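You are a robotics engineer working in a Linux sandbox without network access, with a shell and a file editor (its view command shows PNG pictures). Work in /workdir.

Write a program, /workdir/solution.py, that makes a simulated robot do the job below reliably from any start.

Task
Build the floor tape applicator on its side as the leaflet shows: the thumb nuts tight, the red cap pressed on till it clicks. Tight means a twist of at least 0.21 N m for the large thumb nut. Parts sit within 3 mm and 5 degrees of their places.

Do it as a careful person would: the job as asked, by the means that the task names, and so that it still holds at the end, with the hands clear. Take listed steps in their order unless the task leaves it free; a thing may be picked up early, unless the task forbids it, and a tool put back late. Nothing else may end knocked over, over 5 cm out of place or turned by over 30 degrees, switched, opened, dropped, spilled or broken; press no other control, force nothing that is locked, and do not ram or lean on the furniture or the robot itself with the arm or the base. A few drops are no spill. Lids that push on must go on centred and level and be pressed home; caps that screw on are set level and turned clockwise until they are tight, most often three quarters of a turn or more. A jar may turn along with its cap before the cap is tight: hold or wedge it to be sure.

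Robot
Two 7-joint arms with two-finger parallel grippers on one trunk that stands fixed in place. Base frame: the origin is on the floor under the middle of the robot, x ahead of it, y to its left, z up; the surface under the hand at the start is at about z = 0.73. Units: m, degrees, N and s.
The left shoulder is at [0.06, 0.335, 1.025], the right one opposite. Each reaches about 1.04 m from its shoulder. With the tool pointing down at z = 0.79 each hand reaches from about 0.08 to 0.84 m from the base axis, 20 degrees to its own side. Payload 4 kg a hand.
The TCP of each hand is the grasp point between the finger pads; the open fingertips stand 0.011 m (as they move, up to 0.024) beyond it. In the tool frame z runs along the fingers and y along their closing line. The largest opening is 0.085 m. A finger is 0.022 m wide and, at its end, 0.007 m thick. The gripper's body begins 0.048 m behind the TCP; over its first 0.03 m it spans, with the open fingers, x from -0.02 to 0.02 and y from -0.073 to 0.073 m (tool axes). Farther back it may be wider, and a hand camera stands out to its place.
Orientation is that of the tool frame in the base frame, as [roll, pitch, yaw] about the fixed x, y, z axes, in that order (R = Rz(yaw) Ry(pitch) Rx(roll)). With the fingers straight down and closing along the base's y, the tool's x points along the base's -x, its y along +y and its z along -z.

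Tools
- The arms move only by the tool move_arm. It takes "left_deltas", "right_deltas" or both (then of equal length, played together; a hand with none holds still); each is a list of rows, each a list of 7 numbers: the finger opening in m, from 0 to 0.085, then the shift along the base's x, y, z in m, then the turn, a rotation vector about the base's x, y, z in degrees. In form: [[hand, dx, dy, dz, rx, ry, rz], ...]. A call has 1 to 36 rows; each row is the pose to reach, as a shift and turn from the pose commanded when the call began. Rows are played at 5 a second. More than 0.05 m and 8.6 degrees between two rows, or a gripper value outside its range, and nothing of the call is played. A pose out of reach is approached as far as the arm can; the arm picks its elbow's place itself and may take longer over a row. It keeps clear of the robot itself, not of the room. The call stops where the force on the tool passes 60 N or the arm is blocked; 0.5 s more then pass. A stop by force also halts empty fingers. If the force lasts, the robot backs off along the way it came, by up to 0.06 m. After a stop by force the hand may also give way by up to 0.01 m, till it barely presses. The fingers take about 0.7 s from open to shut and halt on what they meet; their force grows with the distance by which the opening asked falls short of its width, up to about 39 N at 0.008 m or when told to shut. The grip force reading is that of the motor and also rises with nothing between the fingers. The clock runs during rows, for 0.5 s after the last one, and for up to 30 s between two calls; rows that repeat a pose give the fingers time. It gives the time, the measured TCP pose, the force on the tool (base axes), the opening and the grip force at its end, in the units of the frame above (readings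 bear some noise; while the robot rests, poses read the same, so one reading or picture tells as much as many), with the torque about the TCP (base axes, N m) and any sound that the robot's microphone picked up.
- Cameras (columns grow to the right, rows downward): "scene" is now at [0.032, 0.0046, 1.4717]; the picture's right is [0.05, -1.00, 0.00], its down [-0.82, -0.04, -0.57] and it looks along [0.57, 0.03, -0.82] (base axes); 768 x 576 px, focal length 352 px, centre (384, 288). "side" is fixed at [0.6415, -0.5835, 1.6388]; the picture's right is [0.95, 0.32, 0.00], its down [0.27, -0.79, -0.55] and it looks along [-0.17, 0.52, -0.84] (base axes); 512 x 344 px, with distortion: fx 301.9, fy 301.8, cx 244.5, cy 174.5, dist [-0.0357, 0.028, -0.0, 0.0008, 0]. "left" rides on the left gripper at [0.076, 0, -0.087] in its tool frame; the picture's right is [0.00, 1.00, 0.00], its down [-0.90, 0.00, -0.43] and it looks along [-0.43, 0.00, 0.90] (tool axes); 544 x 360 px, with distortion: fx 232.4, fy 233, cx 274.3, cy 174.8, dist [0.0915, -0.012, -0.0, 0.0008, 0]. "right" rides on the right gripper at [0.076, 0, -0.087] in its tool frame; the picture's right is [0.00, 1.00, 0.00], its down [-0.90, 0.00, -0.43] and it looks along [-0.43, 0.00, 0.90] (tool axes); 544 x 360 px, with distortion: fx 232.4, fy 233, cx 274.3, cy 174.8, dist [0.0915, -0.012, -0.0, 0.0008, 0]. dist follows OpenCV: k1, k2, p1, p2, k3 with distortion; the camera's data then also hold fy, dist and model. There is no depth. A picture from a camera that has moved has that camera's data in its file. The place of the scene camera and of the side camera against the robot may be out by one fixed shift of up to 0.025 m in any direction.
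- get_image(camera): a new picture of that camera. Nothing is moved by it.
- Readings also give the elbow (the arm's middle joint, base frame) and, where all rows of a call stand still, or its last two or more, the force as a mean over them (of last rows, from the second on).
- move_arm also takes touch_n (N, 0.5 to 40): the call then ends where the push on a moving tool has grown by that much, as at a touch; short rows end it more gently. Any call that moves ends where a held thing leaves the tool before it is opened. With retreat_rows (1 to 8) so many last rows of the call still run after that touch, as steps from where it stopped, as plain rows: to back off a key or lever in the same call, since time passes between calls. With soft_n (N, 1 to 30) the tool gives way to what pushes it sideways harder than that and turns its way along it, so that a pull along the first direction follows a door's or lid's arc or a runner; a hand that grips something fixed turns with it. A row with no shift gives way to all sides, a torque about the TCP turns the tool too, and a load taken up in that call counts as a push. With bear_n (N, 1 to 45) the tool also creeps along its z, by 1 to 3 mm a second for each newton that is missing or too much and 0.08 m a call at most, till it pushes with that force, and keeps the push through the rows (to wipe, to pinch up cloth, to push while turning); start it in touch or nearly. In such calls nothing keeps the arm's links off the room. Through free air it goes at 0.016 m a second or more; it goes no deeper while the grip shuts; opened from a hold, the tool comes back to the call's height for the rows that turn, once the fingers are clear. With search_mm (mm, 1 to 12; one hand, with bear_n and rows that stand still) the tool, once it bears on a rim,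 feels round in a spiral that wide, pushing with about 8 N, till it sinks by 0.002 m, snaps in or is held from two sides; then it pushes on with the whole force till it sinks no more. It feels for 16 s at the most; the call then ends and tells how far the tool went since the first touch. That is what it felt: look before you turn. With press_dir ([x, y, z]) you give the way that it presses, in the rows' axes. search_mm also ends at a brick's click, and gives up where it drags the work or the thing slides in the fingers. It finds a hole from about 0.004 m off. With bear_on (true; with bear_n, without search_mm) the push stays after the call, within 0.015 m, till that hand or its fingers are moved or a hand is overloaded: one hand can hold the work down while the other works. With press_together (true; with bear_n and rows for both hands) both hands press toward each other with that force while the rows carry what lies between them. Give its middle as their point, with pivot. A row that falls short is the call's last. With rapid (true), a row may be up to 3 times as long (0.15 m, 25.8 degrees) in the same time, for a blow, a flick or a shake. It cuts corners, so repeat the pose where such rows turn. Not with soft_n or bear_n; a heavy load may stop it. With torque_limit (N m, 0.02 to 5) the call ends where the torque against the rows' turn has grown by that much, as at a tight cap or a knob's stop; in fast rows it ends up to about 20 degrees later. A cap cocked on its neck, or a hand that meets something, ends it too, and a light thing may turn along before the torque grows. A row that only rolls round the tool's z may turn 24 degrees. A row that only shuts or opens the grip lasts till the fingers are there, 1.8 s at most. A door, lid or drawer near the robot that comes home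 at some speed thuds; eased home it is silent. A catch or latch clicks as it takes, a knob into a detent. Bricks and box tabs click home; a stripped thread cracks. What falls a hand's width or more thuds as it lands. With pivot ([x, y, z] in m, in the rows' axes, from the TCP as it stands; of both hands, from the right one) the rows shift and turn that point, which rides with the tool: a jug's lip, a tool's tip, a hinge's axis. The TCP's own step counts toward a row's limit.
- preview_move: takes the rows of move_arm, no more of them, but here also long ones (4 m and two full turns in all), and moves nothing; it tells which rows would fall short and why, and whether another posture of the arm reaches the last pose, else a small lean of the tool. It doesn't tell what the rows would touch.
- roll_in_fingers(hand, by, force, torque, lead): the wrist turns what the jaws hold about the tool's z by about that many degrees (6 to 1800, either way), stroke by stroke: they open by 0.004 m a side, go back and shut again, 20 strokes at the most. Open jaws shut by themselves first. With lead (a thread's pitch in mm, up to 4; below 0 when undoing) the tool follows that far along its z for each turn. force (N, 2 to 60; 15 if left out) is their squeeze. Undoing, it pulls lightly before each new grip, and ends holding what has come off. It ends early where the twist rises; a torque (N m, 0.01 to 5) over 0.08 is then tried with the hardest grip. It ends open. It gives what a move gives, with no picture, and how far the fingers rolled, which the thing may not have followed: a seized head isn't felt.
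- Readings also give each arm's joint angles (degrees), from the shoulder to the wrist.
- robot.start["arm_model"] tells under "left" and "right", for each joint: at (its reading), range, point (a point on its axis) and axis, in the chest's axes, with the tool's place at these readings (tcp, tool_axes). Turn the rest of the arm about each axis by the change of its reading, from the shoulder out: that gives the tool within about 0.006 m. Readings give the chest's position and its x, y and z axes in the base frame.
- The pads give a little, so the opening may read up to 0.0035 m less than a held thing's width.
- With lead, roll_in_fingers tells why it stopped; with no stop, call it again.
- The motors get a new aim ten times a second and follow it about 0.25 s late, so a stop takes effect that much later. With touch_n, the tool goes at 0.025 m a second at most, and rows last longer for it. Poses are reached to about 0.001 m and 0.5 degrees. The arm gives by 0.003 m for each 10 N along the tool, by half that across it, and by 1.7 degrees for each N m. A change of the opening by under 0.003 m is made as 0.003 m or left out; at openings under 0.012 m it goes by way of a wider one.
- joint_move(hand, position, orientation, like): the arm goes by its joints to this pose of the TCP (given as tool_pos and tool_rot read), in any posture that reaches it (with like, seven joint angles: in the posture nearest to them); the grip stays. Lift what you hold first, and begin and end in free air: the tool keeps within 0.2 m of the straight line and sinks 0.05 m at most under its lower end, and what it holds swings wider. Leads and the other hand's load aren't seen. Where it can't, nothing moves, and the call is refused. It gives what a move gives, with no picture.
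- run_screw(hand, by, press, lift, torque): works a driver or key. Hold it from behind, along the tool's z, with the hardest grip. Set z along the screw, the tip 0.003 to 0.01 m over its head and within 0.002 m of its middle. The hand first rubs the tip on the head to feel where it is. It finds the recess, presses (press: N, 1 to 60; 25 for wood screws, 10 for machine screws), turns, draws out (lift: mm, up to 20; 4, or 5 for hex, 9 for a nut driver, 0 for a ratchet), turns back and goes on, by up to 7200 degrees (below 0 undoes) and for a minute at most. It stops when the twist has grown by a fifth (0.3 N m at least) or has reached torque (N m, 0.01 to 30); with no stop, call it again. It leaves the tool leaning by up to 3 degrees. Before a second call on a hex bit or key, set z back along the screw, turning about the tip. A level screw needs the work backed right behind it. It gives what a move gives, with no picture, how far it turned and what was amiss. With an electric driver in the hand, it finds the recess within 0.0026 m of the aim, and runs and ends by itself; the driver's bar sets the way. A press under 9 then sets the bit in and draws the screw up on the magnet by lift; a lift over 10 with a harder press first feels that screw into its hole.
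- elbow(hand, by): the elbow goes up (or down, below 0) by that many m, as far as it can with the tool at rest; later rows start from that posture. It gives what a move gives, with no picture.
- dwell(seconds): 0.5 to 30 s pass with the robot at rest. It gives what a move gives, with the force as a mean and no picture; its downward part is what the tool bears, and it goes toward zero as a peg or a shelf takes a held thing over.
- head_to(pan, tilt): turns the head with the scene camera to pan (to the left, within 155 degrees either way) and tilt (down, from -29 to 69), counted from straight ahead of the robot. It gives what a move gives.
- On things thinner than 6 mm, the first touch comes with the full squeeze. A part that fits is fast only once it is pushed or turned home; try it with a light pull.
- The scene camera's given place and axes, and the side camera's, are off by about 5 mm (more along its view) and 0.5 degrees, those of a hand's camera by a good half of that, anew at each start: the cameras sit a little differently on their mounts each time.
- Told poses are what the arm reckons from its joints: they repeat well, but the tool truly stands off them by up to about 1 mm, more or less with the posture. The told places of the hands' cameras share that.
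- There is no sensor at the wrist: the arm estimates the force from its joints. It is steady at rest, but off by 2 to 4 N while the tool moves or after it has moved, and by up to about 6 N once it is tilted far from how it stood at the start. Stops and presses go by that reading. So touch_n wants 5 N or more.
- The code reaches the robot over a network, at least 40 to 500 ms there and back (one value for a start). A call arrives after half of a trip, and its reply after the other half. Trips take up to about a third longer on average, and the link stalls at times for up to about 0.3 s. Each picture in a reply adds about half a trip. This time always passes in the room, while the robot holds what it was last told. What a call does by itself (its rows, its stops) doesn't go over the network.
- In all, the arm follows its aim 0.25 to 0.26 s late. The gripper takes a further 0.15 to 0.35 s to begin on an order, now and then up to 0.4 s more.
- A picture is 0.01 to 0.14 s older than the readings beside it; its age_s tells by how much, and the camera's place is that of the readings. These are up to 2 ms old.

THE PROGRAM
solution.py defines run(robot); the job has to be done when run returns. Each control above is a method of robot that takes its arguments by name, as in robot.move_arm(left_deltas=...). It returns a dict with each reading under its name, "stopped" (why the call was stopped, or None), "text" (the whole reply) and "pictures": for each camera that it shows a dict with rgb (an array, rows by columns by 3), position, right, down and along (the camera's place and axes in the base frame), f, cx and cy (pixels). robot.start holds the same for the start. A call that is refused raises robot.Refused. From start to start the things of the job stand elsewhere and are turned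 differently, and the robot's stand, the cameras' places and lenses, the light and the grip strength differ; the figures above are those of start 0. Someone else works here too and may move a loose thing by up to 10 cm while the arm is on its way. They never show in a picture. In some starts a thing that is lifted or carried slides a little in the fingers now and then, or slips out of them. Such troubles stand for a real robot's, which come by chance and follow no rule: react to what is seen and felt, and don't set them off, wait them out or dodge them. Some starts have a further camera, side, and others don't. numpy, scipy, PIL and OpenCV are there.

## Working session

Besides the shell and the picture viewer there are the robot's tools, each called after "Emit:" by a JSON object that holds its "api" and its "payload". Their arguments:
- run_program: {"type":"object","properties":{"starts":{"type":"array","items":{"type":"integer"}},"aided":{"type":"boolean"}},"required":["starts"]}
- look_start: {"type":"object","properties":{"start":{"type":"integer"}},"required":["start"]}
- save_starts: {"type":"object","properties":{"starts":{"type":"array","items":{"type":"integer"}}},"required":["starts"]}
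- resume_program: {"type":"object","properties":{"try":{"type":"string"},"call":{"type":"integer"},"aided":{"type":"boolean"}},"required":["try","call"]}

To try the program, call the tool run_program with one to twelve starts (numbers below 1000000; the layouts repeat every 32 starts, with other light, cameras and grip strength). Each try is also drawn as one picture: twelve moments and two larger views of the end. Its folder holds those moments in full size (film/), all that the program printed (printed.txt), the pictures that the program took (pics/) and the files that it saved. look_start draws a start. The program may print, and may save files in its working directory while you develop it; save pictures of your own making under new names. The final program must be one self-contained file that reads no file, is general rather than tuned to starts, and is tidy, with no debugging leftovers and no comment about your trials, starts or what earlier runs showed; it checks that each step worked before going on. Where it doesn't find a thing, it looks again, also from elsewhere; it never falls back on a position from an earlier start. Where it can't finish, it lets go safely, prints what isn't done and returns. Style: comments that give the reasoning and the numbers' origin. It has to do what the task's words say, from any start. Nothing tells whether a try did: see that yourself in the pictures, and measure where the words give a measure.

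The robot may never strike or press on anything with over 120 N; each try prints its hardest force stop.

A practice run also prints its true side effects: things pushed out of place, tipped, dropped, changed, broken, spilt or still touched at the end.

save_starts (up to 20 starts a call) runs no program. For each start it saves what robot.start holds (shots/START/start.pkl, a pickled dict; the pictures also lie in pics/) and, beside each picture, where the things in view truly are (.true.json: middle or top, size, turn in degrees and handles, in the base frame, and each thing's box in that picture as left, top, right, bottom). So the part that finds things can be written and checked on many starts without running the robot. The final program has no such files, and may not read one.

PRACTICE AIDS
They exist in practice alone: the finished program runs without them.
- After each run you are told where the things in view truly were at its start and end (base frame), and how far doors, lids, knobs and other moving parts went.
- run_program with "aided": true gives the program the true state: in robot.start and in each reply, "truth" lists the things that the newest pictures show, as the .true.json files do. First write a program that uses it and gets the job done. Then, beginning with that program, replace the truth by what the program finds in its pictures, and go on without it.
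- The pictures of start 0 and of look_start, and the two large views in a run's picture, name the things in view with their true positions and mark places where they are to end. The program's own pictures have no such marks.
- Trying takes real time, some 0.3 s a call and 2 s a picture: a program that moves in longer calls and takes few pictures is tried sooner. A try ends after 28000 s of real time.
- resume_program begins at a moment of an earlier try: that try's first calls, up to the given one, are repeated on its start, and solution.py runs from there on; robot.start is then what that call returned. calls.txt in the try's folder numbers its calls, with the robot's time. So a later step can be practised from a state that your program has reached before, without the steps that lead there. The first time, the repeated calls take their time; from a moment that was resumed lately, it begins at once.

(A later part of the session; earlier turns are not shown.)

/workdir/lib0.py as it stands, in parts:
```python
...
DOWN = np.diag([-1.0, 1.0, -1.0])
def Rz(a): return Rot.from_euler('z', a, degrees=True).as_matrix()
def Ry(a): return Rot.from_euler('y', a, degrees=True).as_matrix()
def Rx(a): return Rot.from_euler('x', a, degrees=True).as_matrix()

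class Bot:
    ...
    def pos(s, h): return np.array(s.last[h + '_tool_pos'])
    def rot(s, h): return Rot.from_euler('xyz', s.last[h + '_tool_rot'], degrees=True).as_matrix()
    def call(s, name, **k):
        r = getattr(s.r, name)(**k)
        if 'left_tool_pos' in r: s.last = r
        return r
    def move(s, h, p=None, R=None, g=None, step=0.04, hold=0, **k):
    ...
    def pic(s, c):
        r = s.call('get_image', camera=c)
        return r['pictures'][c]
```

```bash
cd /workdir; cat > mont.py <<'E'
from PIL import Image, ImageDraw
import numpy as np
def mont(ims, cols, out, labels=None, scale=1, rot=True):
    ims=[Image.fromarray(np.ascontiguousarray(i)) if isinstance(i,np.ndarray) else i for i in ims]
    if rot: ims=[i.rotate(180) for i in ims]
    if scale!=1: ims=[i.resize((int(i.width*scale),int(i.height*scale)),Image.LANCZOS) for i in ims]
    w=max(i.width for i in ims); h=max(i.height for i in ims)
    W=Image.new('RGB',(cols*w,-(-len(ims)//cols)*h))
    for k,i in enumerate(ims):
        if labels: ImageDraw.Draw(i).text((3,3),str(labels[k]),fill=(255,255,0))
        W.paste(i,(k%cols*w,k//cols*h))
    W.save(out)
E
python3 -c "
import pickle
from mont import *
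S=pickle.load(open('runs/004_start0/survey.pkl','rb'))
mont([s['pic']['rgb'] for s in S[:12]],3,'v/a.png',[s['tag'] for s in S[:12]],1.15)
mont([s['pic']['rgb'] for s in S[12:24]],3,'v/b.png',[s['tag'] for s in S[12:]],1.15)
mont([s['pic']['rgb'] for s in S[24:]],3,'v/c.png',[s['tag'] for s in S[24:]],1.15)
print(S[19]['truth'])
print(set(t['name'] for s in S for t in s['truth']))
"
```

```text
[{'name': 'applicator wheel', 'centre': [0.72, 0.432, 0.743], 'size': [0.058, 0.058, 0.016], 'yaw': -86.0, 'tilt': 12, 'foot_top_z': [0.729, 0.758]}, {'name': 'applicator wheel', 'centre': [0.682, 0.314, 0.748], 'size': [0.058, 0.058, 0.016], 'yaw': -172.0, 'tilt': 0, 'foot_top_z': [0.74, 0.756]}, {'name': 'axle spacer', 'centre': [0.686, 0.247, 0.761], 'size': [0.018, 0.018, 0.042], 'yaw': -58.0, 'tilt': 0, 'foot_top_z': [0.74, 0.782]}, {'name': 'pressure roller', 'centre': [0.442, -0.18, 0.777], 'size': [0.05, 0.05, 0.074], 'yaw': 92.0, 'tilt': 0, 'foot_top_z': [0.74, 0.814]}, {'name': 'guide roller', 'centre': [0.381, -0.235, 0.777], 'size': [0.022, 0.022, 0.074], 'yaw': 75.0, 'tilt': 0, 'foot_top_z': [0.74, 0.814]}, {'name': 'spool disc', 'centre': [0.578, -0.23, 0.75], 'size': [0.09, 0.09, 0.02], 'yaw': -90.0, 'tilt': 0, 'foot_top_z': [0.74, 0.76]}, {'name': 'blue court tape roll', 'centre': [0.425, -0.363, 0.765], 'size': [0.112, 0.112, 0.05], 'yaw': -4.0, 'tilt': 0, 'foot_top_z': [0.74, 0.79]}, {'name': 'spool hub', 'centre': [0.625, -0.384, 0.765], 'size': [0.09, 0.09, 0.049], 'yaw': 79.0, 'tilt': 0, 'foot_top_z': [0.74, 0.789]}, {'name': 'applicator handle', 'centre': [0.573, 0.364, 0.777], 'size': [0.171, 0.034, 0.074], 'yaw': -90.0, 'tilt': 0, 'foot_top_z': [0.74, 0.814]}, {'name': 'side frame', 'centre': [0.446, 0.345, 0.752], 'size': [0.218, 0.132, 0.008], 'yaw': -90.0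, 'tilt': 0, 'foot_top_z': [0.748, 0.756]}, {'name': 'steel washer', 'centre': [0.668, 0.005, 0.749], 'size': [0.022, 0.022, 0.002], 'yaw': -90.0, 'tilt': 0, 'foot_top_z': [0.748, 0.75]}, {'name': 'steel washer', 'centre': [0.668, -0.05, 0.749], 'size': [0.022, 0.022, 0.002], 'yaw': -90.0, 'tilt': 0, 'foot_top_z': [0.748, 0.75]}, {'name': 'steel washer', 'centre': [0.668, -0.105, 0.749], 'size': [0.022, 0.022, 0.002], 'yaw': -90.0, 'tilt': 0, 'foot_top_z': [0.748, 0.75]}, {'name': 'large thumb nut', 'centre': [0.605, 0.039, 0.747], 'size': [0.03, 0.03, 0.014], 'yaw': 105.0, 'tilt': 0, 'foot_top_z': [0.74, 0.754]}, {'name': 'large thumb nut', 'centre': [0.656, -0.215, 0.747], 'size': [0.03, 0.03, 0.014], 'yaw': 109.0, 'tilt': 0, 'foot_top_z': [0.74, 0.754]}, {'name': 'large thumb nut', 'centre': [0.668, -0.301, 0.747], 'size': [0.03, 0.03, 0.014], 'yaw': -90.0, 'tilt': 0, 'foot_top_z': [0.74, 0.754]}]
{'axle spacer', 'applicator handle', 'blue court tape roll', 'large thumb nut', 'spool hub', 'side frame', 'applicator wheel', 'guide roller', 'steel washer', 'pressure roller', 'spool disc'}
```

View /workdir/v/a.png

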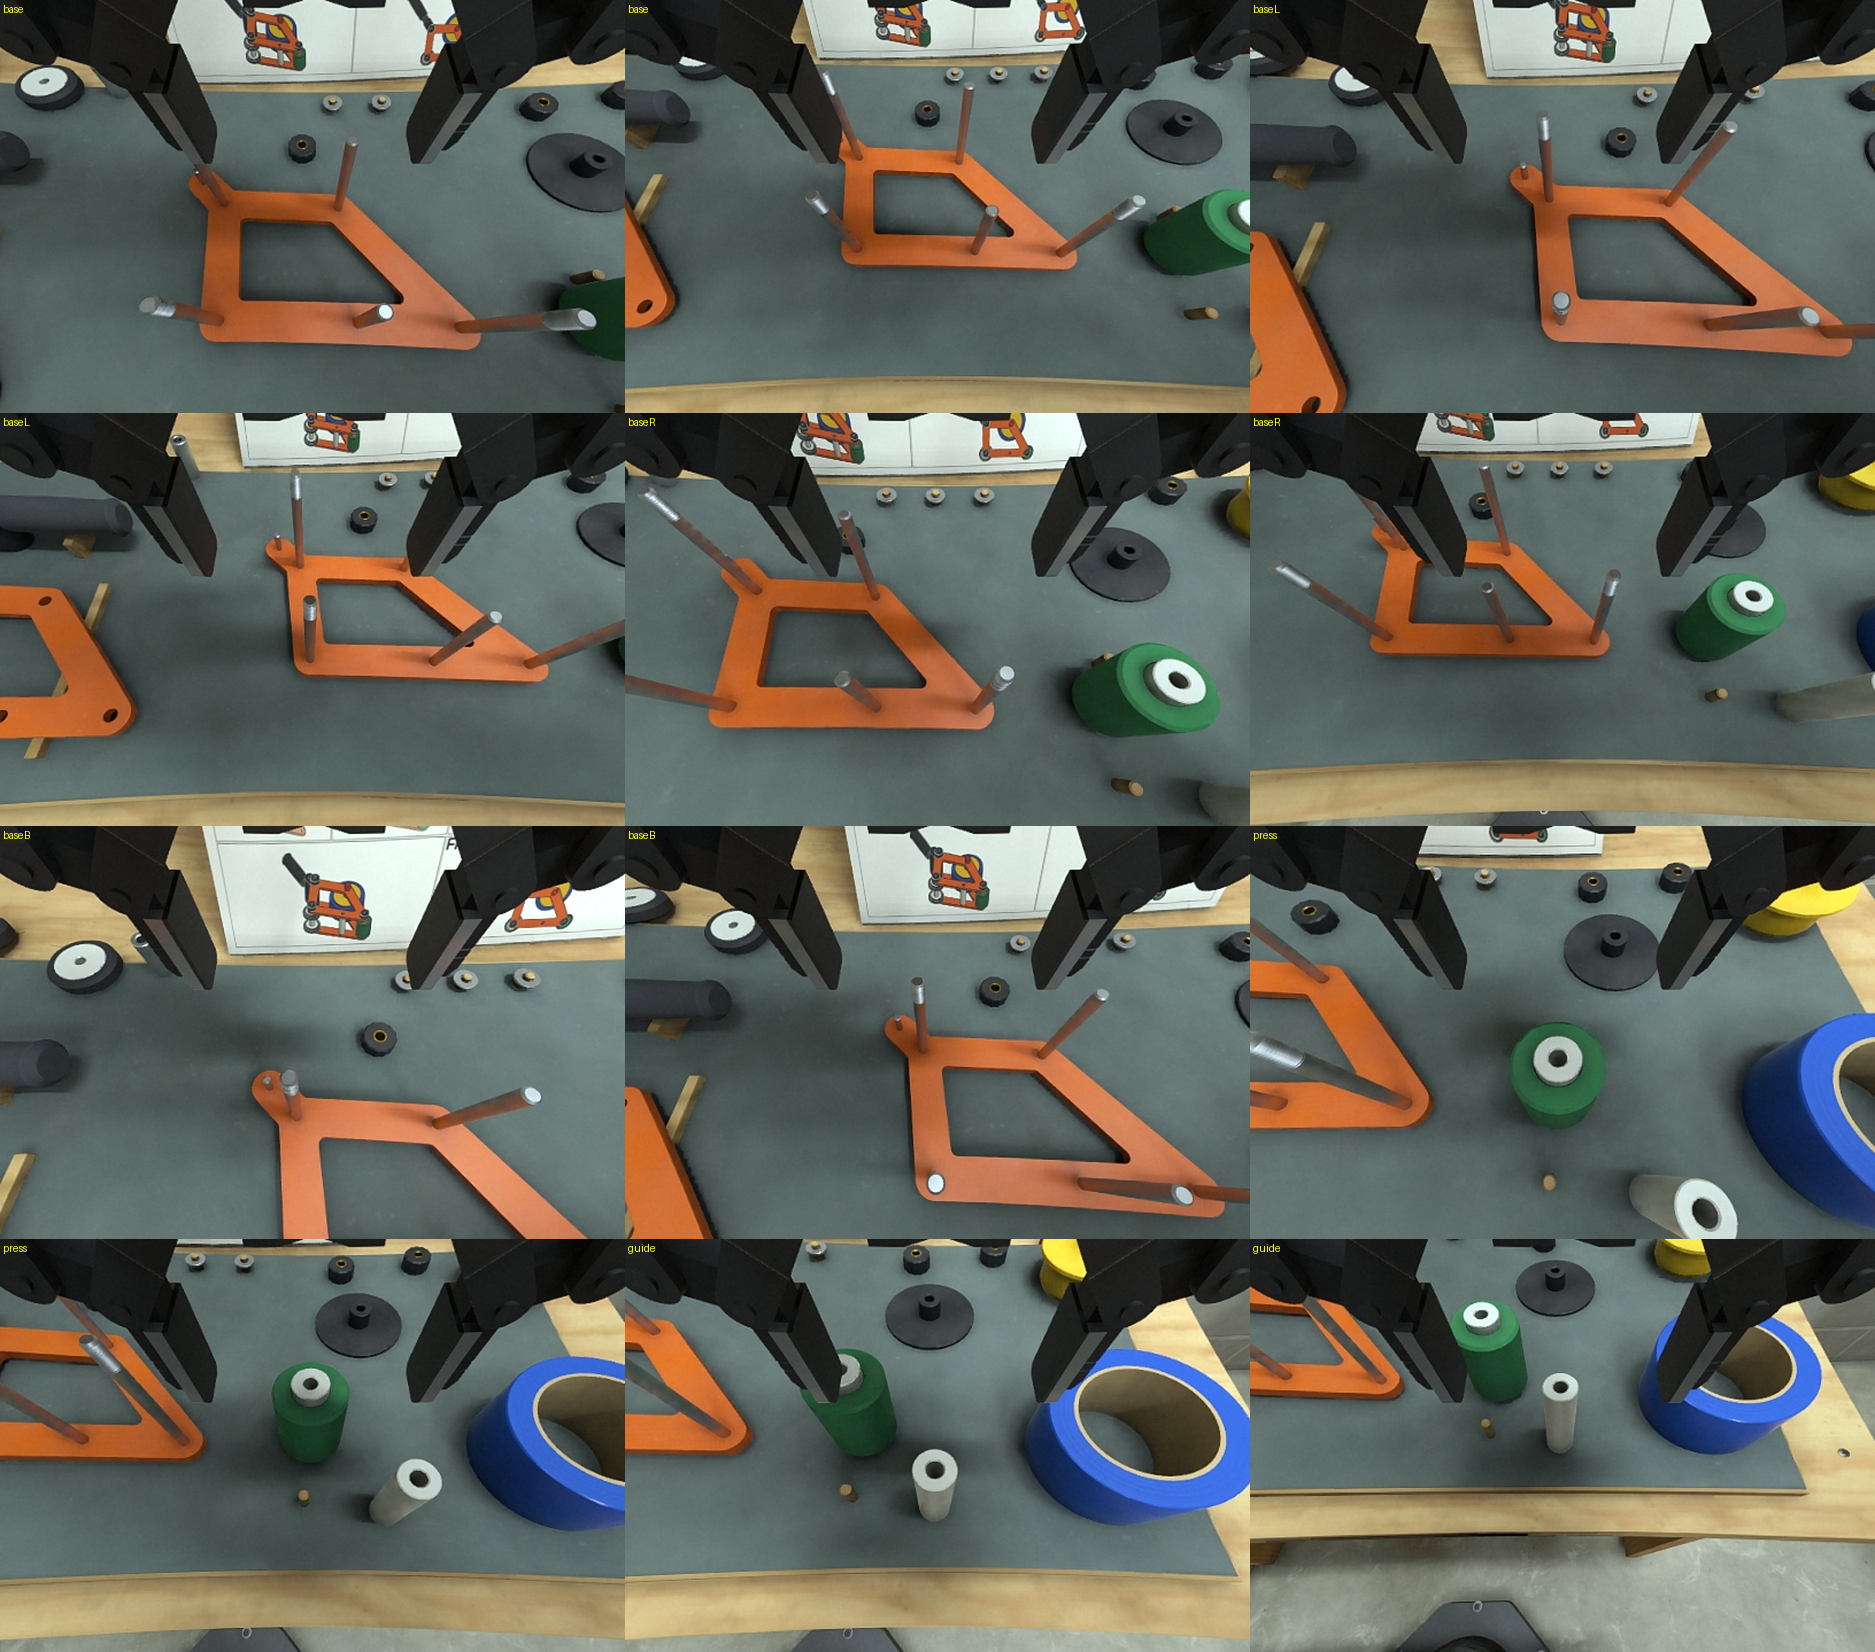

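View /workdir/v/b.png

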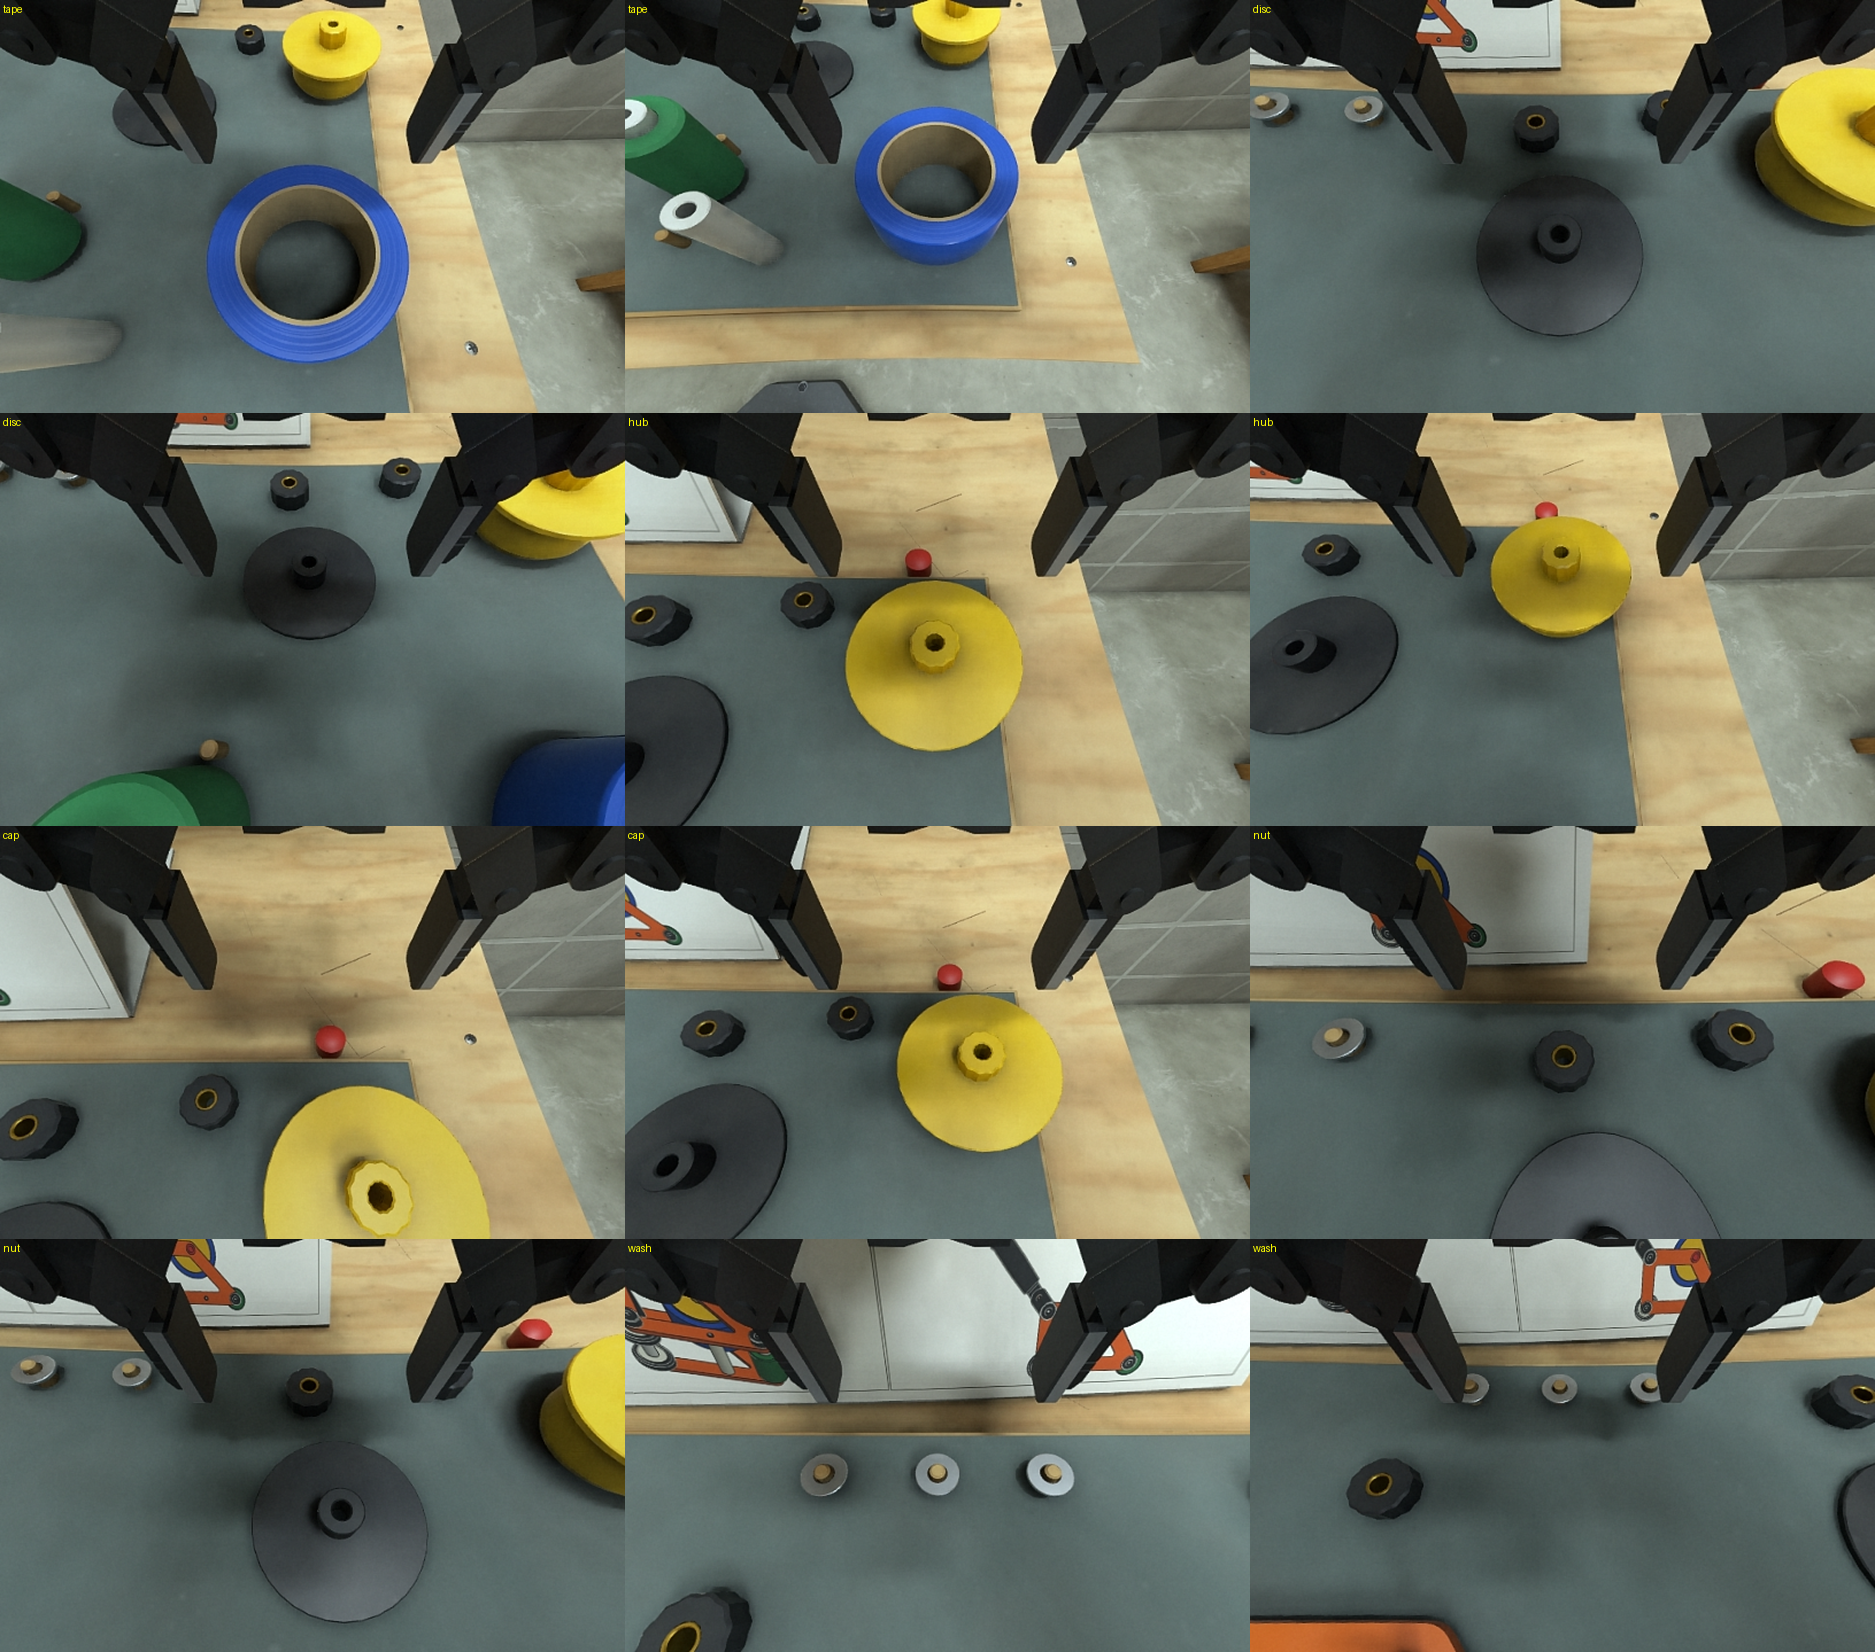

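View /workdir/v/c.png

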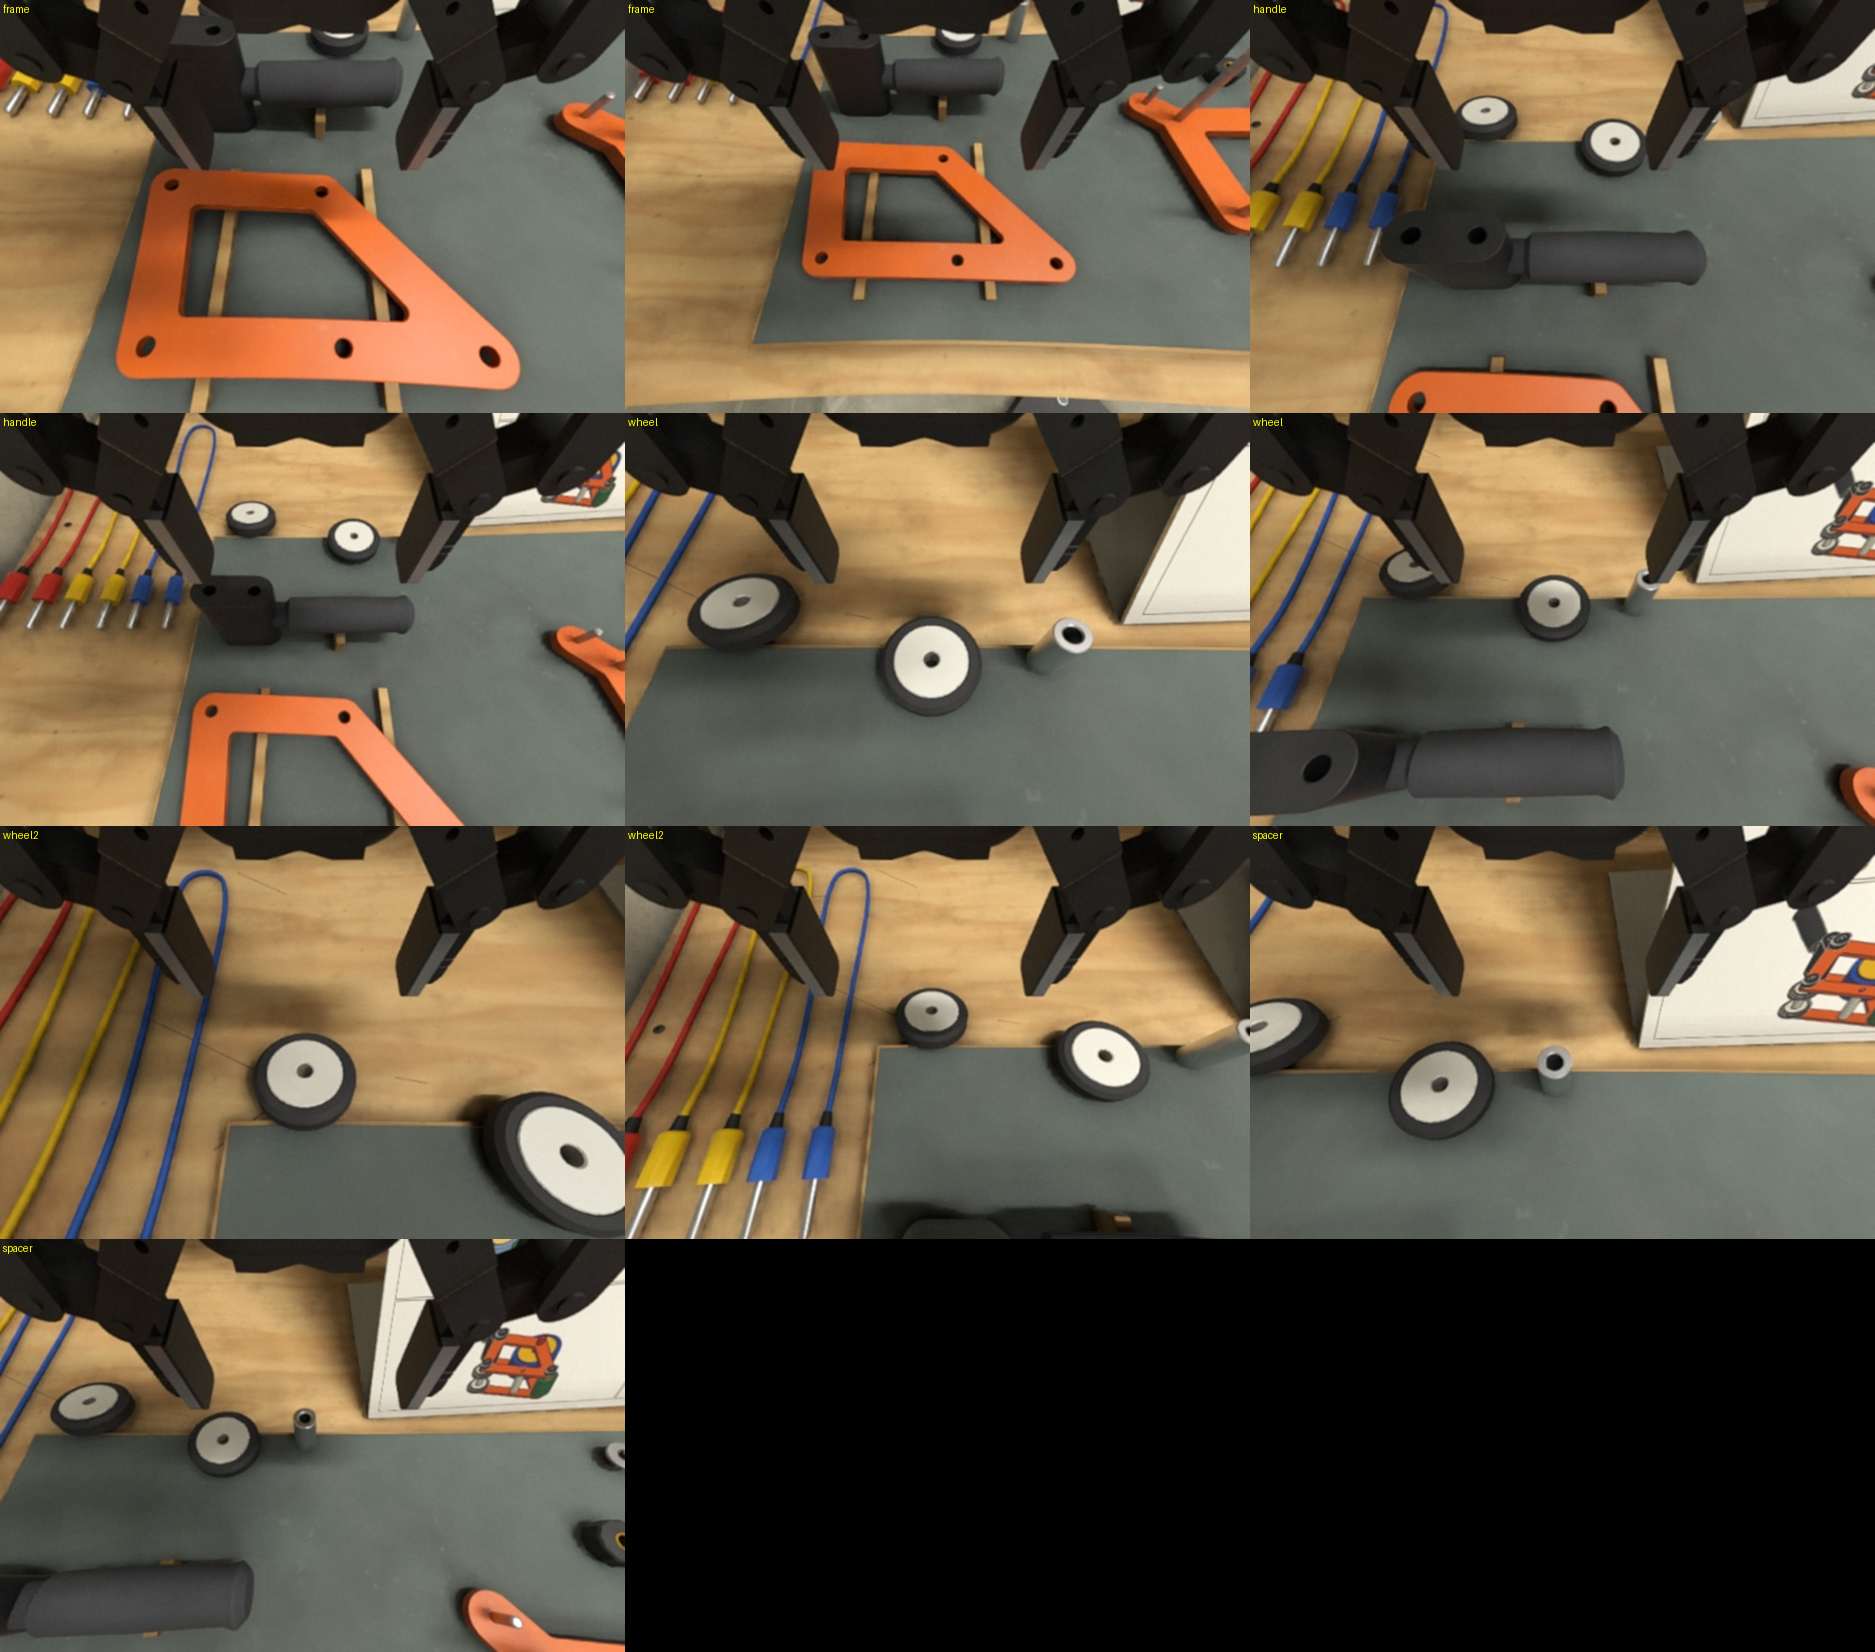

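```bash
cd /workdir; cat lib0.py > solution.py; cat >> solution.py <<'E'
def run(robot):
    b = Bot(robot)
    out = []
    def shot(h, tag):
        p0=b.pos(h); R0=b.rot(h)
        r = b.call('get_image', camera=h)
        out.append(dict(tag=tag, hand=h, pic=r['pictures'][h], pos=b.pos(h), rot=b.rot(h), truth=r.get('truth'), q=r[h+'_joint angles'], gap=r[h+'_finger_gap']))
        print(h, tag, b.pos(h), np.round(1e3*(b.pos(h)-p0),1), r[h+'_tool_rot'], r[h+'_joint angles'], r[h+'_wrist_force'])
    T = {t['name']: t for t in robot.start['truth']}
    c = np.array(T['side frame']['centre']) + [0.045, -0.315, 0]
    for h, s, o in (('right', -1, 'left'), ('left', 1, 'right')):
        b.move(o, [0.40, -s*0.45, 1.05], DOWN)
        for z in (0.90, 0.97):
          for yaw in ((0, 45, 90, 135, 180, 225) if z<0.95 else (180, 90, 0)):
            b.move(h, [c[0], c[1], z], Rz(s*yaw) @ DOWN); shot(h, f'y{yaw}')
        for dx, dy in ((0.06,0.06),(0.06,-0.06),(-0.04,-0.06),(-0.04,0.06)):
            b.move(h, [c[0]+dx, c[1]+dy, 0.89], DOWN); shot(h, 't')
        for R in (Ry(25), Ry(-20), Rx(25), Rx(-25)):
            b.move(h, [c[0], c[1], 0.92], R @ DOWN); shot(h, 'r')
        b.move(h, [c[0]-0.1, c[1], 0.92], DOWN)
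        for g in (0.06, 0.03, 0.0):
            b.move(h, g=g); shot(h, 'g')
        b.move(h, [c[0], c[1], 1.0], g=0.085)
    # look at each hand from the other one
    b.move('left', [0.45, 0.10, 0.95], DOWN); b.call('head_to', pan=10, tilt=50); b.pic('scene'); b.pic('side')
    for g in (0.085, 0.03):
      for yaw in (0, 90):
        b.move('left', [0.45, 0.10, 0.95], Rz(yaw) @ DOWN, g=g)
        b.move('right', [0.45, -0.10, 1.03], Rz(90) @ Ry(-64.5) @ Rz(-180) @ Ry(-51) @ DOWN if 0 else Rx(90) @ DOWN); shot('right', 'hand')
    pickle.dump(out, open('survey.pkl', 'wb'))
E
```

```text
(no output)
```

Emit:
{"api": "run_program", "payload": {"starts": [0,1], "aided": true}}

```text
start 0: the program crashed; ended at 7 s after 3 calls; force stops 0; side effects: none; picture: runs/005_start0/film.png
truly, at the start (base frame, m): applicator wheel middle [0.72, 0.432, 0.743], turned -86.0 degrees; applicator wheel middle [0.682, 0.314, 0.748], turned -172.0 degrees; axle spacer middle [0.686, 0.247, 0.761], turned -58.0 degrees; pressure roller middle [0.442, -0.18, 0.777], turned 92.0 degrees; guide roller middle [0.381, -0.235, 0.777], turned 75.0 degrees; spool disc middle [0.578, -0.23, 0.75], turned -90.0 degrees; blue court tape roll middle [0.425, -0.363, 0.765], turned -4.0 degrees; spool hub middle [0.625, -0.384, 0.765], turned 79.0 degrees; applicator handle middle [0.573, 0.364, 0.777], turned -90.0 degrees; side frame middle [0.446, 0.345, 0.752], turned -90.0 degrees; steel washer middle [0.668, 0.005, 0.749], turned -90.0 degrees; steel washer middle [0.668, -0.05, 0.749], turned -90.0 degrees; steel washer middle [0.668, -0.105, 0.749], turned -90.0 degrees; large thumb nut middle [0.605, 0.039, 0.747], turned 105.0 degrees; large thumb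 nut middle [0.656, -0.215, 0.747], turned 109.0 degrees; large thumb nut middle [0.668, -0.301, 0.747], turned -90.0 degrees
truly, at the end (base frame, m): applicator wheel middle [0.72, 0.432, 0.743], turned -86.0 degrees; applicator wheel middle [0.682, 0.314, 0.748], turned -172.0 degrees; axle spacer middle [0.686, 0.247, 0.761], turned -58.0 degrees; pressure roller middle [0.442, -0.18, 0.777], turned 92.0 degrees; guide roller middle [0.381, -0.235, 0.777], turned 75.0 degrees; spool disc middle [0.578, -0.23, 0.75], turned -90.0 degrees; blue court tape roll middle [0.425, -0.363, 0.765], turned -4.0 degrees; spool hub middle [0.625, -0.384, 0.765], turned 79.0 degrees; applicator handle middle [0.573, 0.364, 0.777], turned -90.0 degrees; side frame middle [0.446, 0.345, 0.752], turned -90.0 degrees; steel washer middle [0.668, 0.005, 0.749], turned -90.0 degrees; steel washer middle [0.668, -0.05, 0.749], turned -90.0 degrees; steel washer middle [0.668, -0.105, 0.749], turned -90.0 degrees; large thumb nut middle [0.605, 0.039, 0.747], turned 105.0 degrees; large thumb nut middle [0.656, -0.215, 0.747], turned 109.0 degrees; large thumb nut middle [0.668, -0.301, 0.747], turned -90.0 degrees
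Traceback (most recent call last):
  File "solution.py", line 47, in run
    b.move(h, [c[0], c[1], z], Rz(s*yaw) @ DOWN); shot(h, f'y{yaw}')
                                                  ~~~~^^^^^^^^^^^^^^
  File "solution.py", line 39, in shot
    out.append(dict(tag=tag, hand=h, pic=r['pictures'][h], pos=b.pos(h), rot=b.rot(h), truth=r.get('truth'), q=r[h+'_joint angles'], gap=r[h+'_finger_gap']))
                                                                                                               ~^^^^^^^^^^^^^^^^^^^
KeyError: 'right_joint angles'

start 1: the program crashed; ended at 6 s after 3 calls; force stops 0; side effects: none; picture: runs/005_start1/film.png
truly, at the start (base frame, m): applicator wheel middle [0.685, 0.322, 0.748], turned 119.0 degrees; applicator wheel middle [0.653, 0.23, 0.748], turned -90.0 degrees; axle spacer middle [0.63, -0.031, 0.761], turned -165.0 degrees; pressure roller middle [0.452, -0.315, 0.777], turned -90.0 degrees; guide roller middle [0.382, -0.141, 0.777], turned -174.0 degrees; spool disc middle [0.578, -0.33, 0.75], turned -90.0 degrees; blue court tape roll middle [0.429, -0.49, 0.765], turned -19.0 degrees; spool hub middle [0.578, -0.455, 0.765], turned -90.0 degrees; applicator handle middle [0.573, 0.264, 0.777], turned -90.0 degrees; side frame middle [0.446, 0.245, 0.752], turned -90.0 degrees; steel washer middle [0.668, -0.095, 0.749], turned -90.0 degrees; steel washer middle [0.668, -0.15, 0.749], turned -90.0 degrees; steel washer middle [0.668, -0.205, 0.749], turned -90.0 degrees; large thumb nut middle [0.608, -0.075, 0.747], turned 143.0 degrees; large thumb nut middle [0.672, -0.307, 0.747], turned 91.0 degrees; large thumb nut middle [0.694, -0.381, 0.747], turned -178.0 degrees
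truly, at the end (base frame, m): applicator wheel middle [0.685, 0.322, 0.748], turned 119.0 degrees; applicator wheel middle [0.653, 0.23, 0.748], turned -90.0 degrees; axle spacer middle [0.63, -0.031, 0.761], turned -165.0 degrees; pressure roller middle [0.452, -0.315, 0.777], turned -90.0 degrees; guide roller middle [0.382, -0.141, 0.777], turned -174.0 degrees; spool disc middle [0.578, -0.33, 0.75], turned -90.0 degrees; blue court tape roll middle [0.429, -0.49, 0.765], turned -19.0 degrees; spool hub middle [0.578, -0.455, 0.765], turned -90.0 degrees; applicator handle middle [0.573, 0.264, 0.777], turned -90.0 degrees; side frame middle [0.446, 0.245, 0.752], turned -90.0 degrees; steel washer middle [0.668, -0.095, 0.749], turned -90.0 degrees; steel washer middle [0.668, -0.15, 0.749], turned -90.0 degrees; steel washer middle [0.668, -0.205, 0.749], turned -90.0 degrees; large thumb nut middle [0.608, -0.075, 0.747], turned 143.0 degrees; large thumb nut middle [0.672, -0.307, 0.747], turned 91.0 degrees; large thumb nut middle [0.694, -0.381, 0.747], turned -178.0 degrees
Traceback (most recent call last):
  File "solution.py", line 47, in run
    b.move(h, [c[0], c[1], z], Rz(s*yaw) @ DOWN); shot(h, f'y{yaw}')
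                                                  ~~~~^^^^^^^^^^^^^^
  File "solution.py", line 39, in shot
    out.append(dict(tag=tag, hand=h, pic=r['pictures'][h], pos=b.pos(h), rot=b.rot(h), truth=r.get('truth'), q=r[h+'_joint angles'], gap=r[h+'_finger_gap']))
                                                                                                               ~^^^^^^^^^^^^^^^^^^^
KeyError: 'right_joint angles'
```

```bash
cd /workdir; ls runs
```

```text
002_start0
003_start0
004_start0
005_start0
005_start1
```

```bash
cd /workdir; sed -i "s/if 'left_tool_pos' in r: s.last = r/s.last = {**s.last, **r}/" lib0.py solution.py; sed -i "s/        r = b.call('get_image', camera=h)/        r = b.call('get_image', camera=h); print(list(r)) if not out else 0; r = b.last/" solution.py
```

```text
(no output)
```

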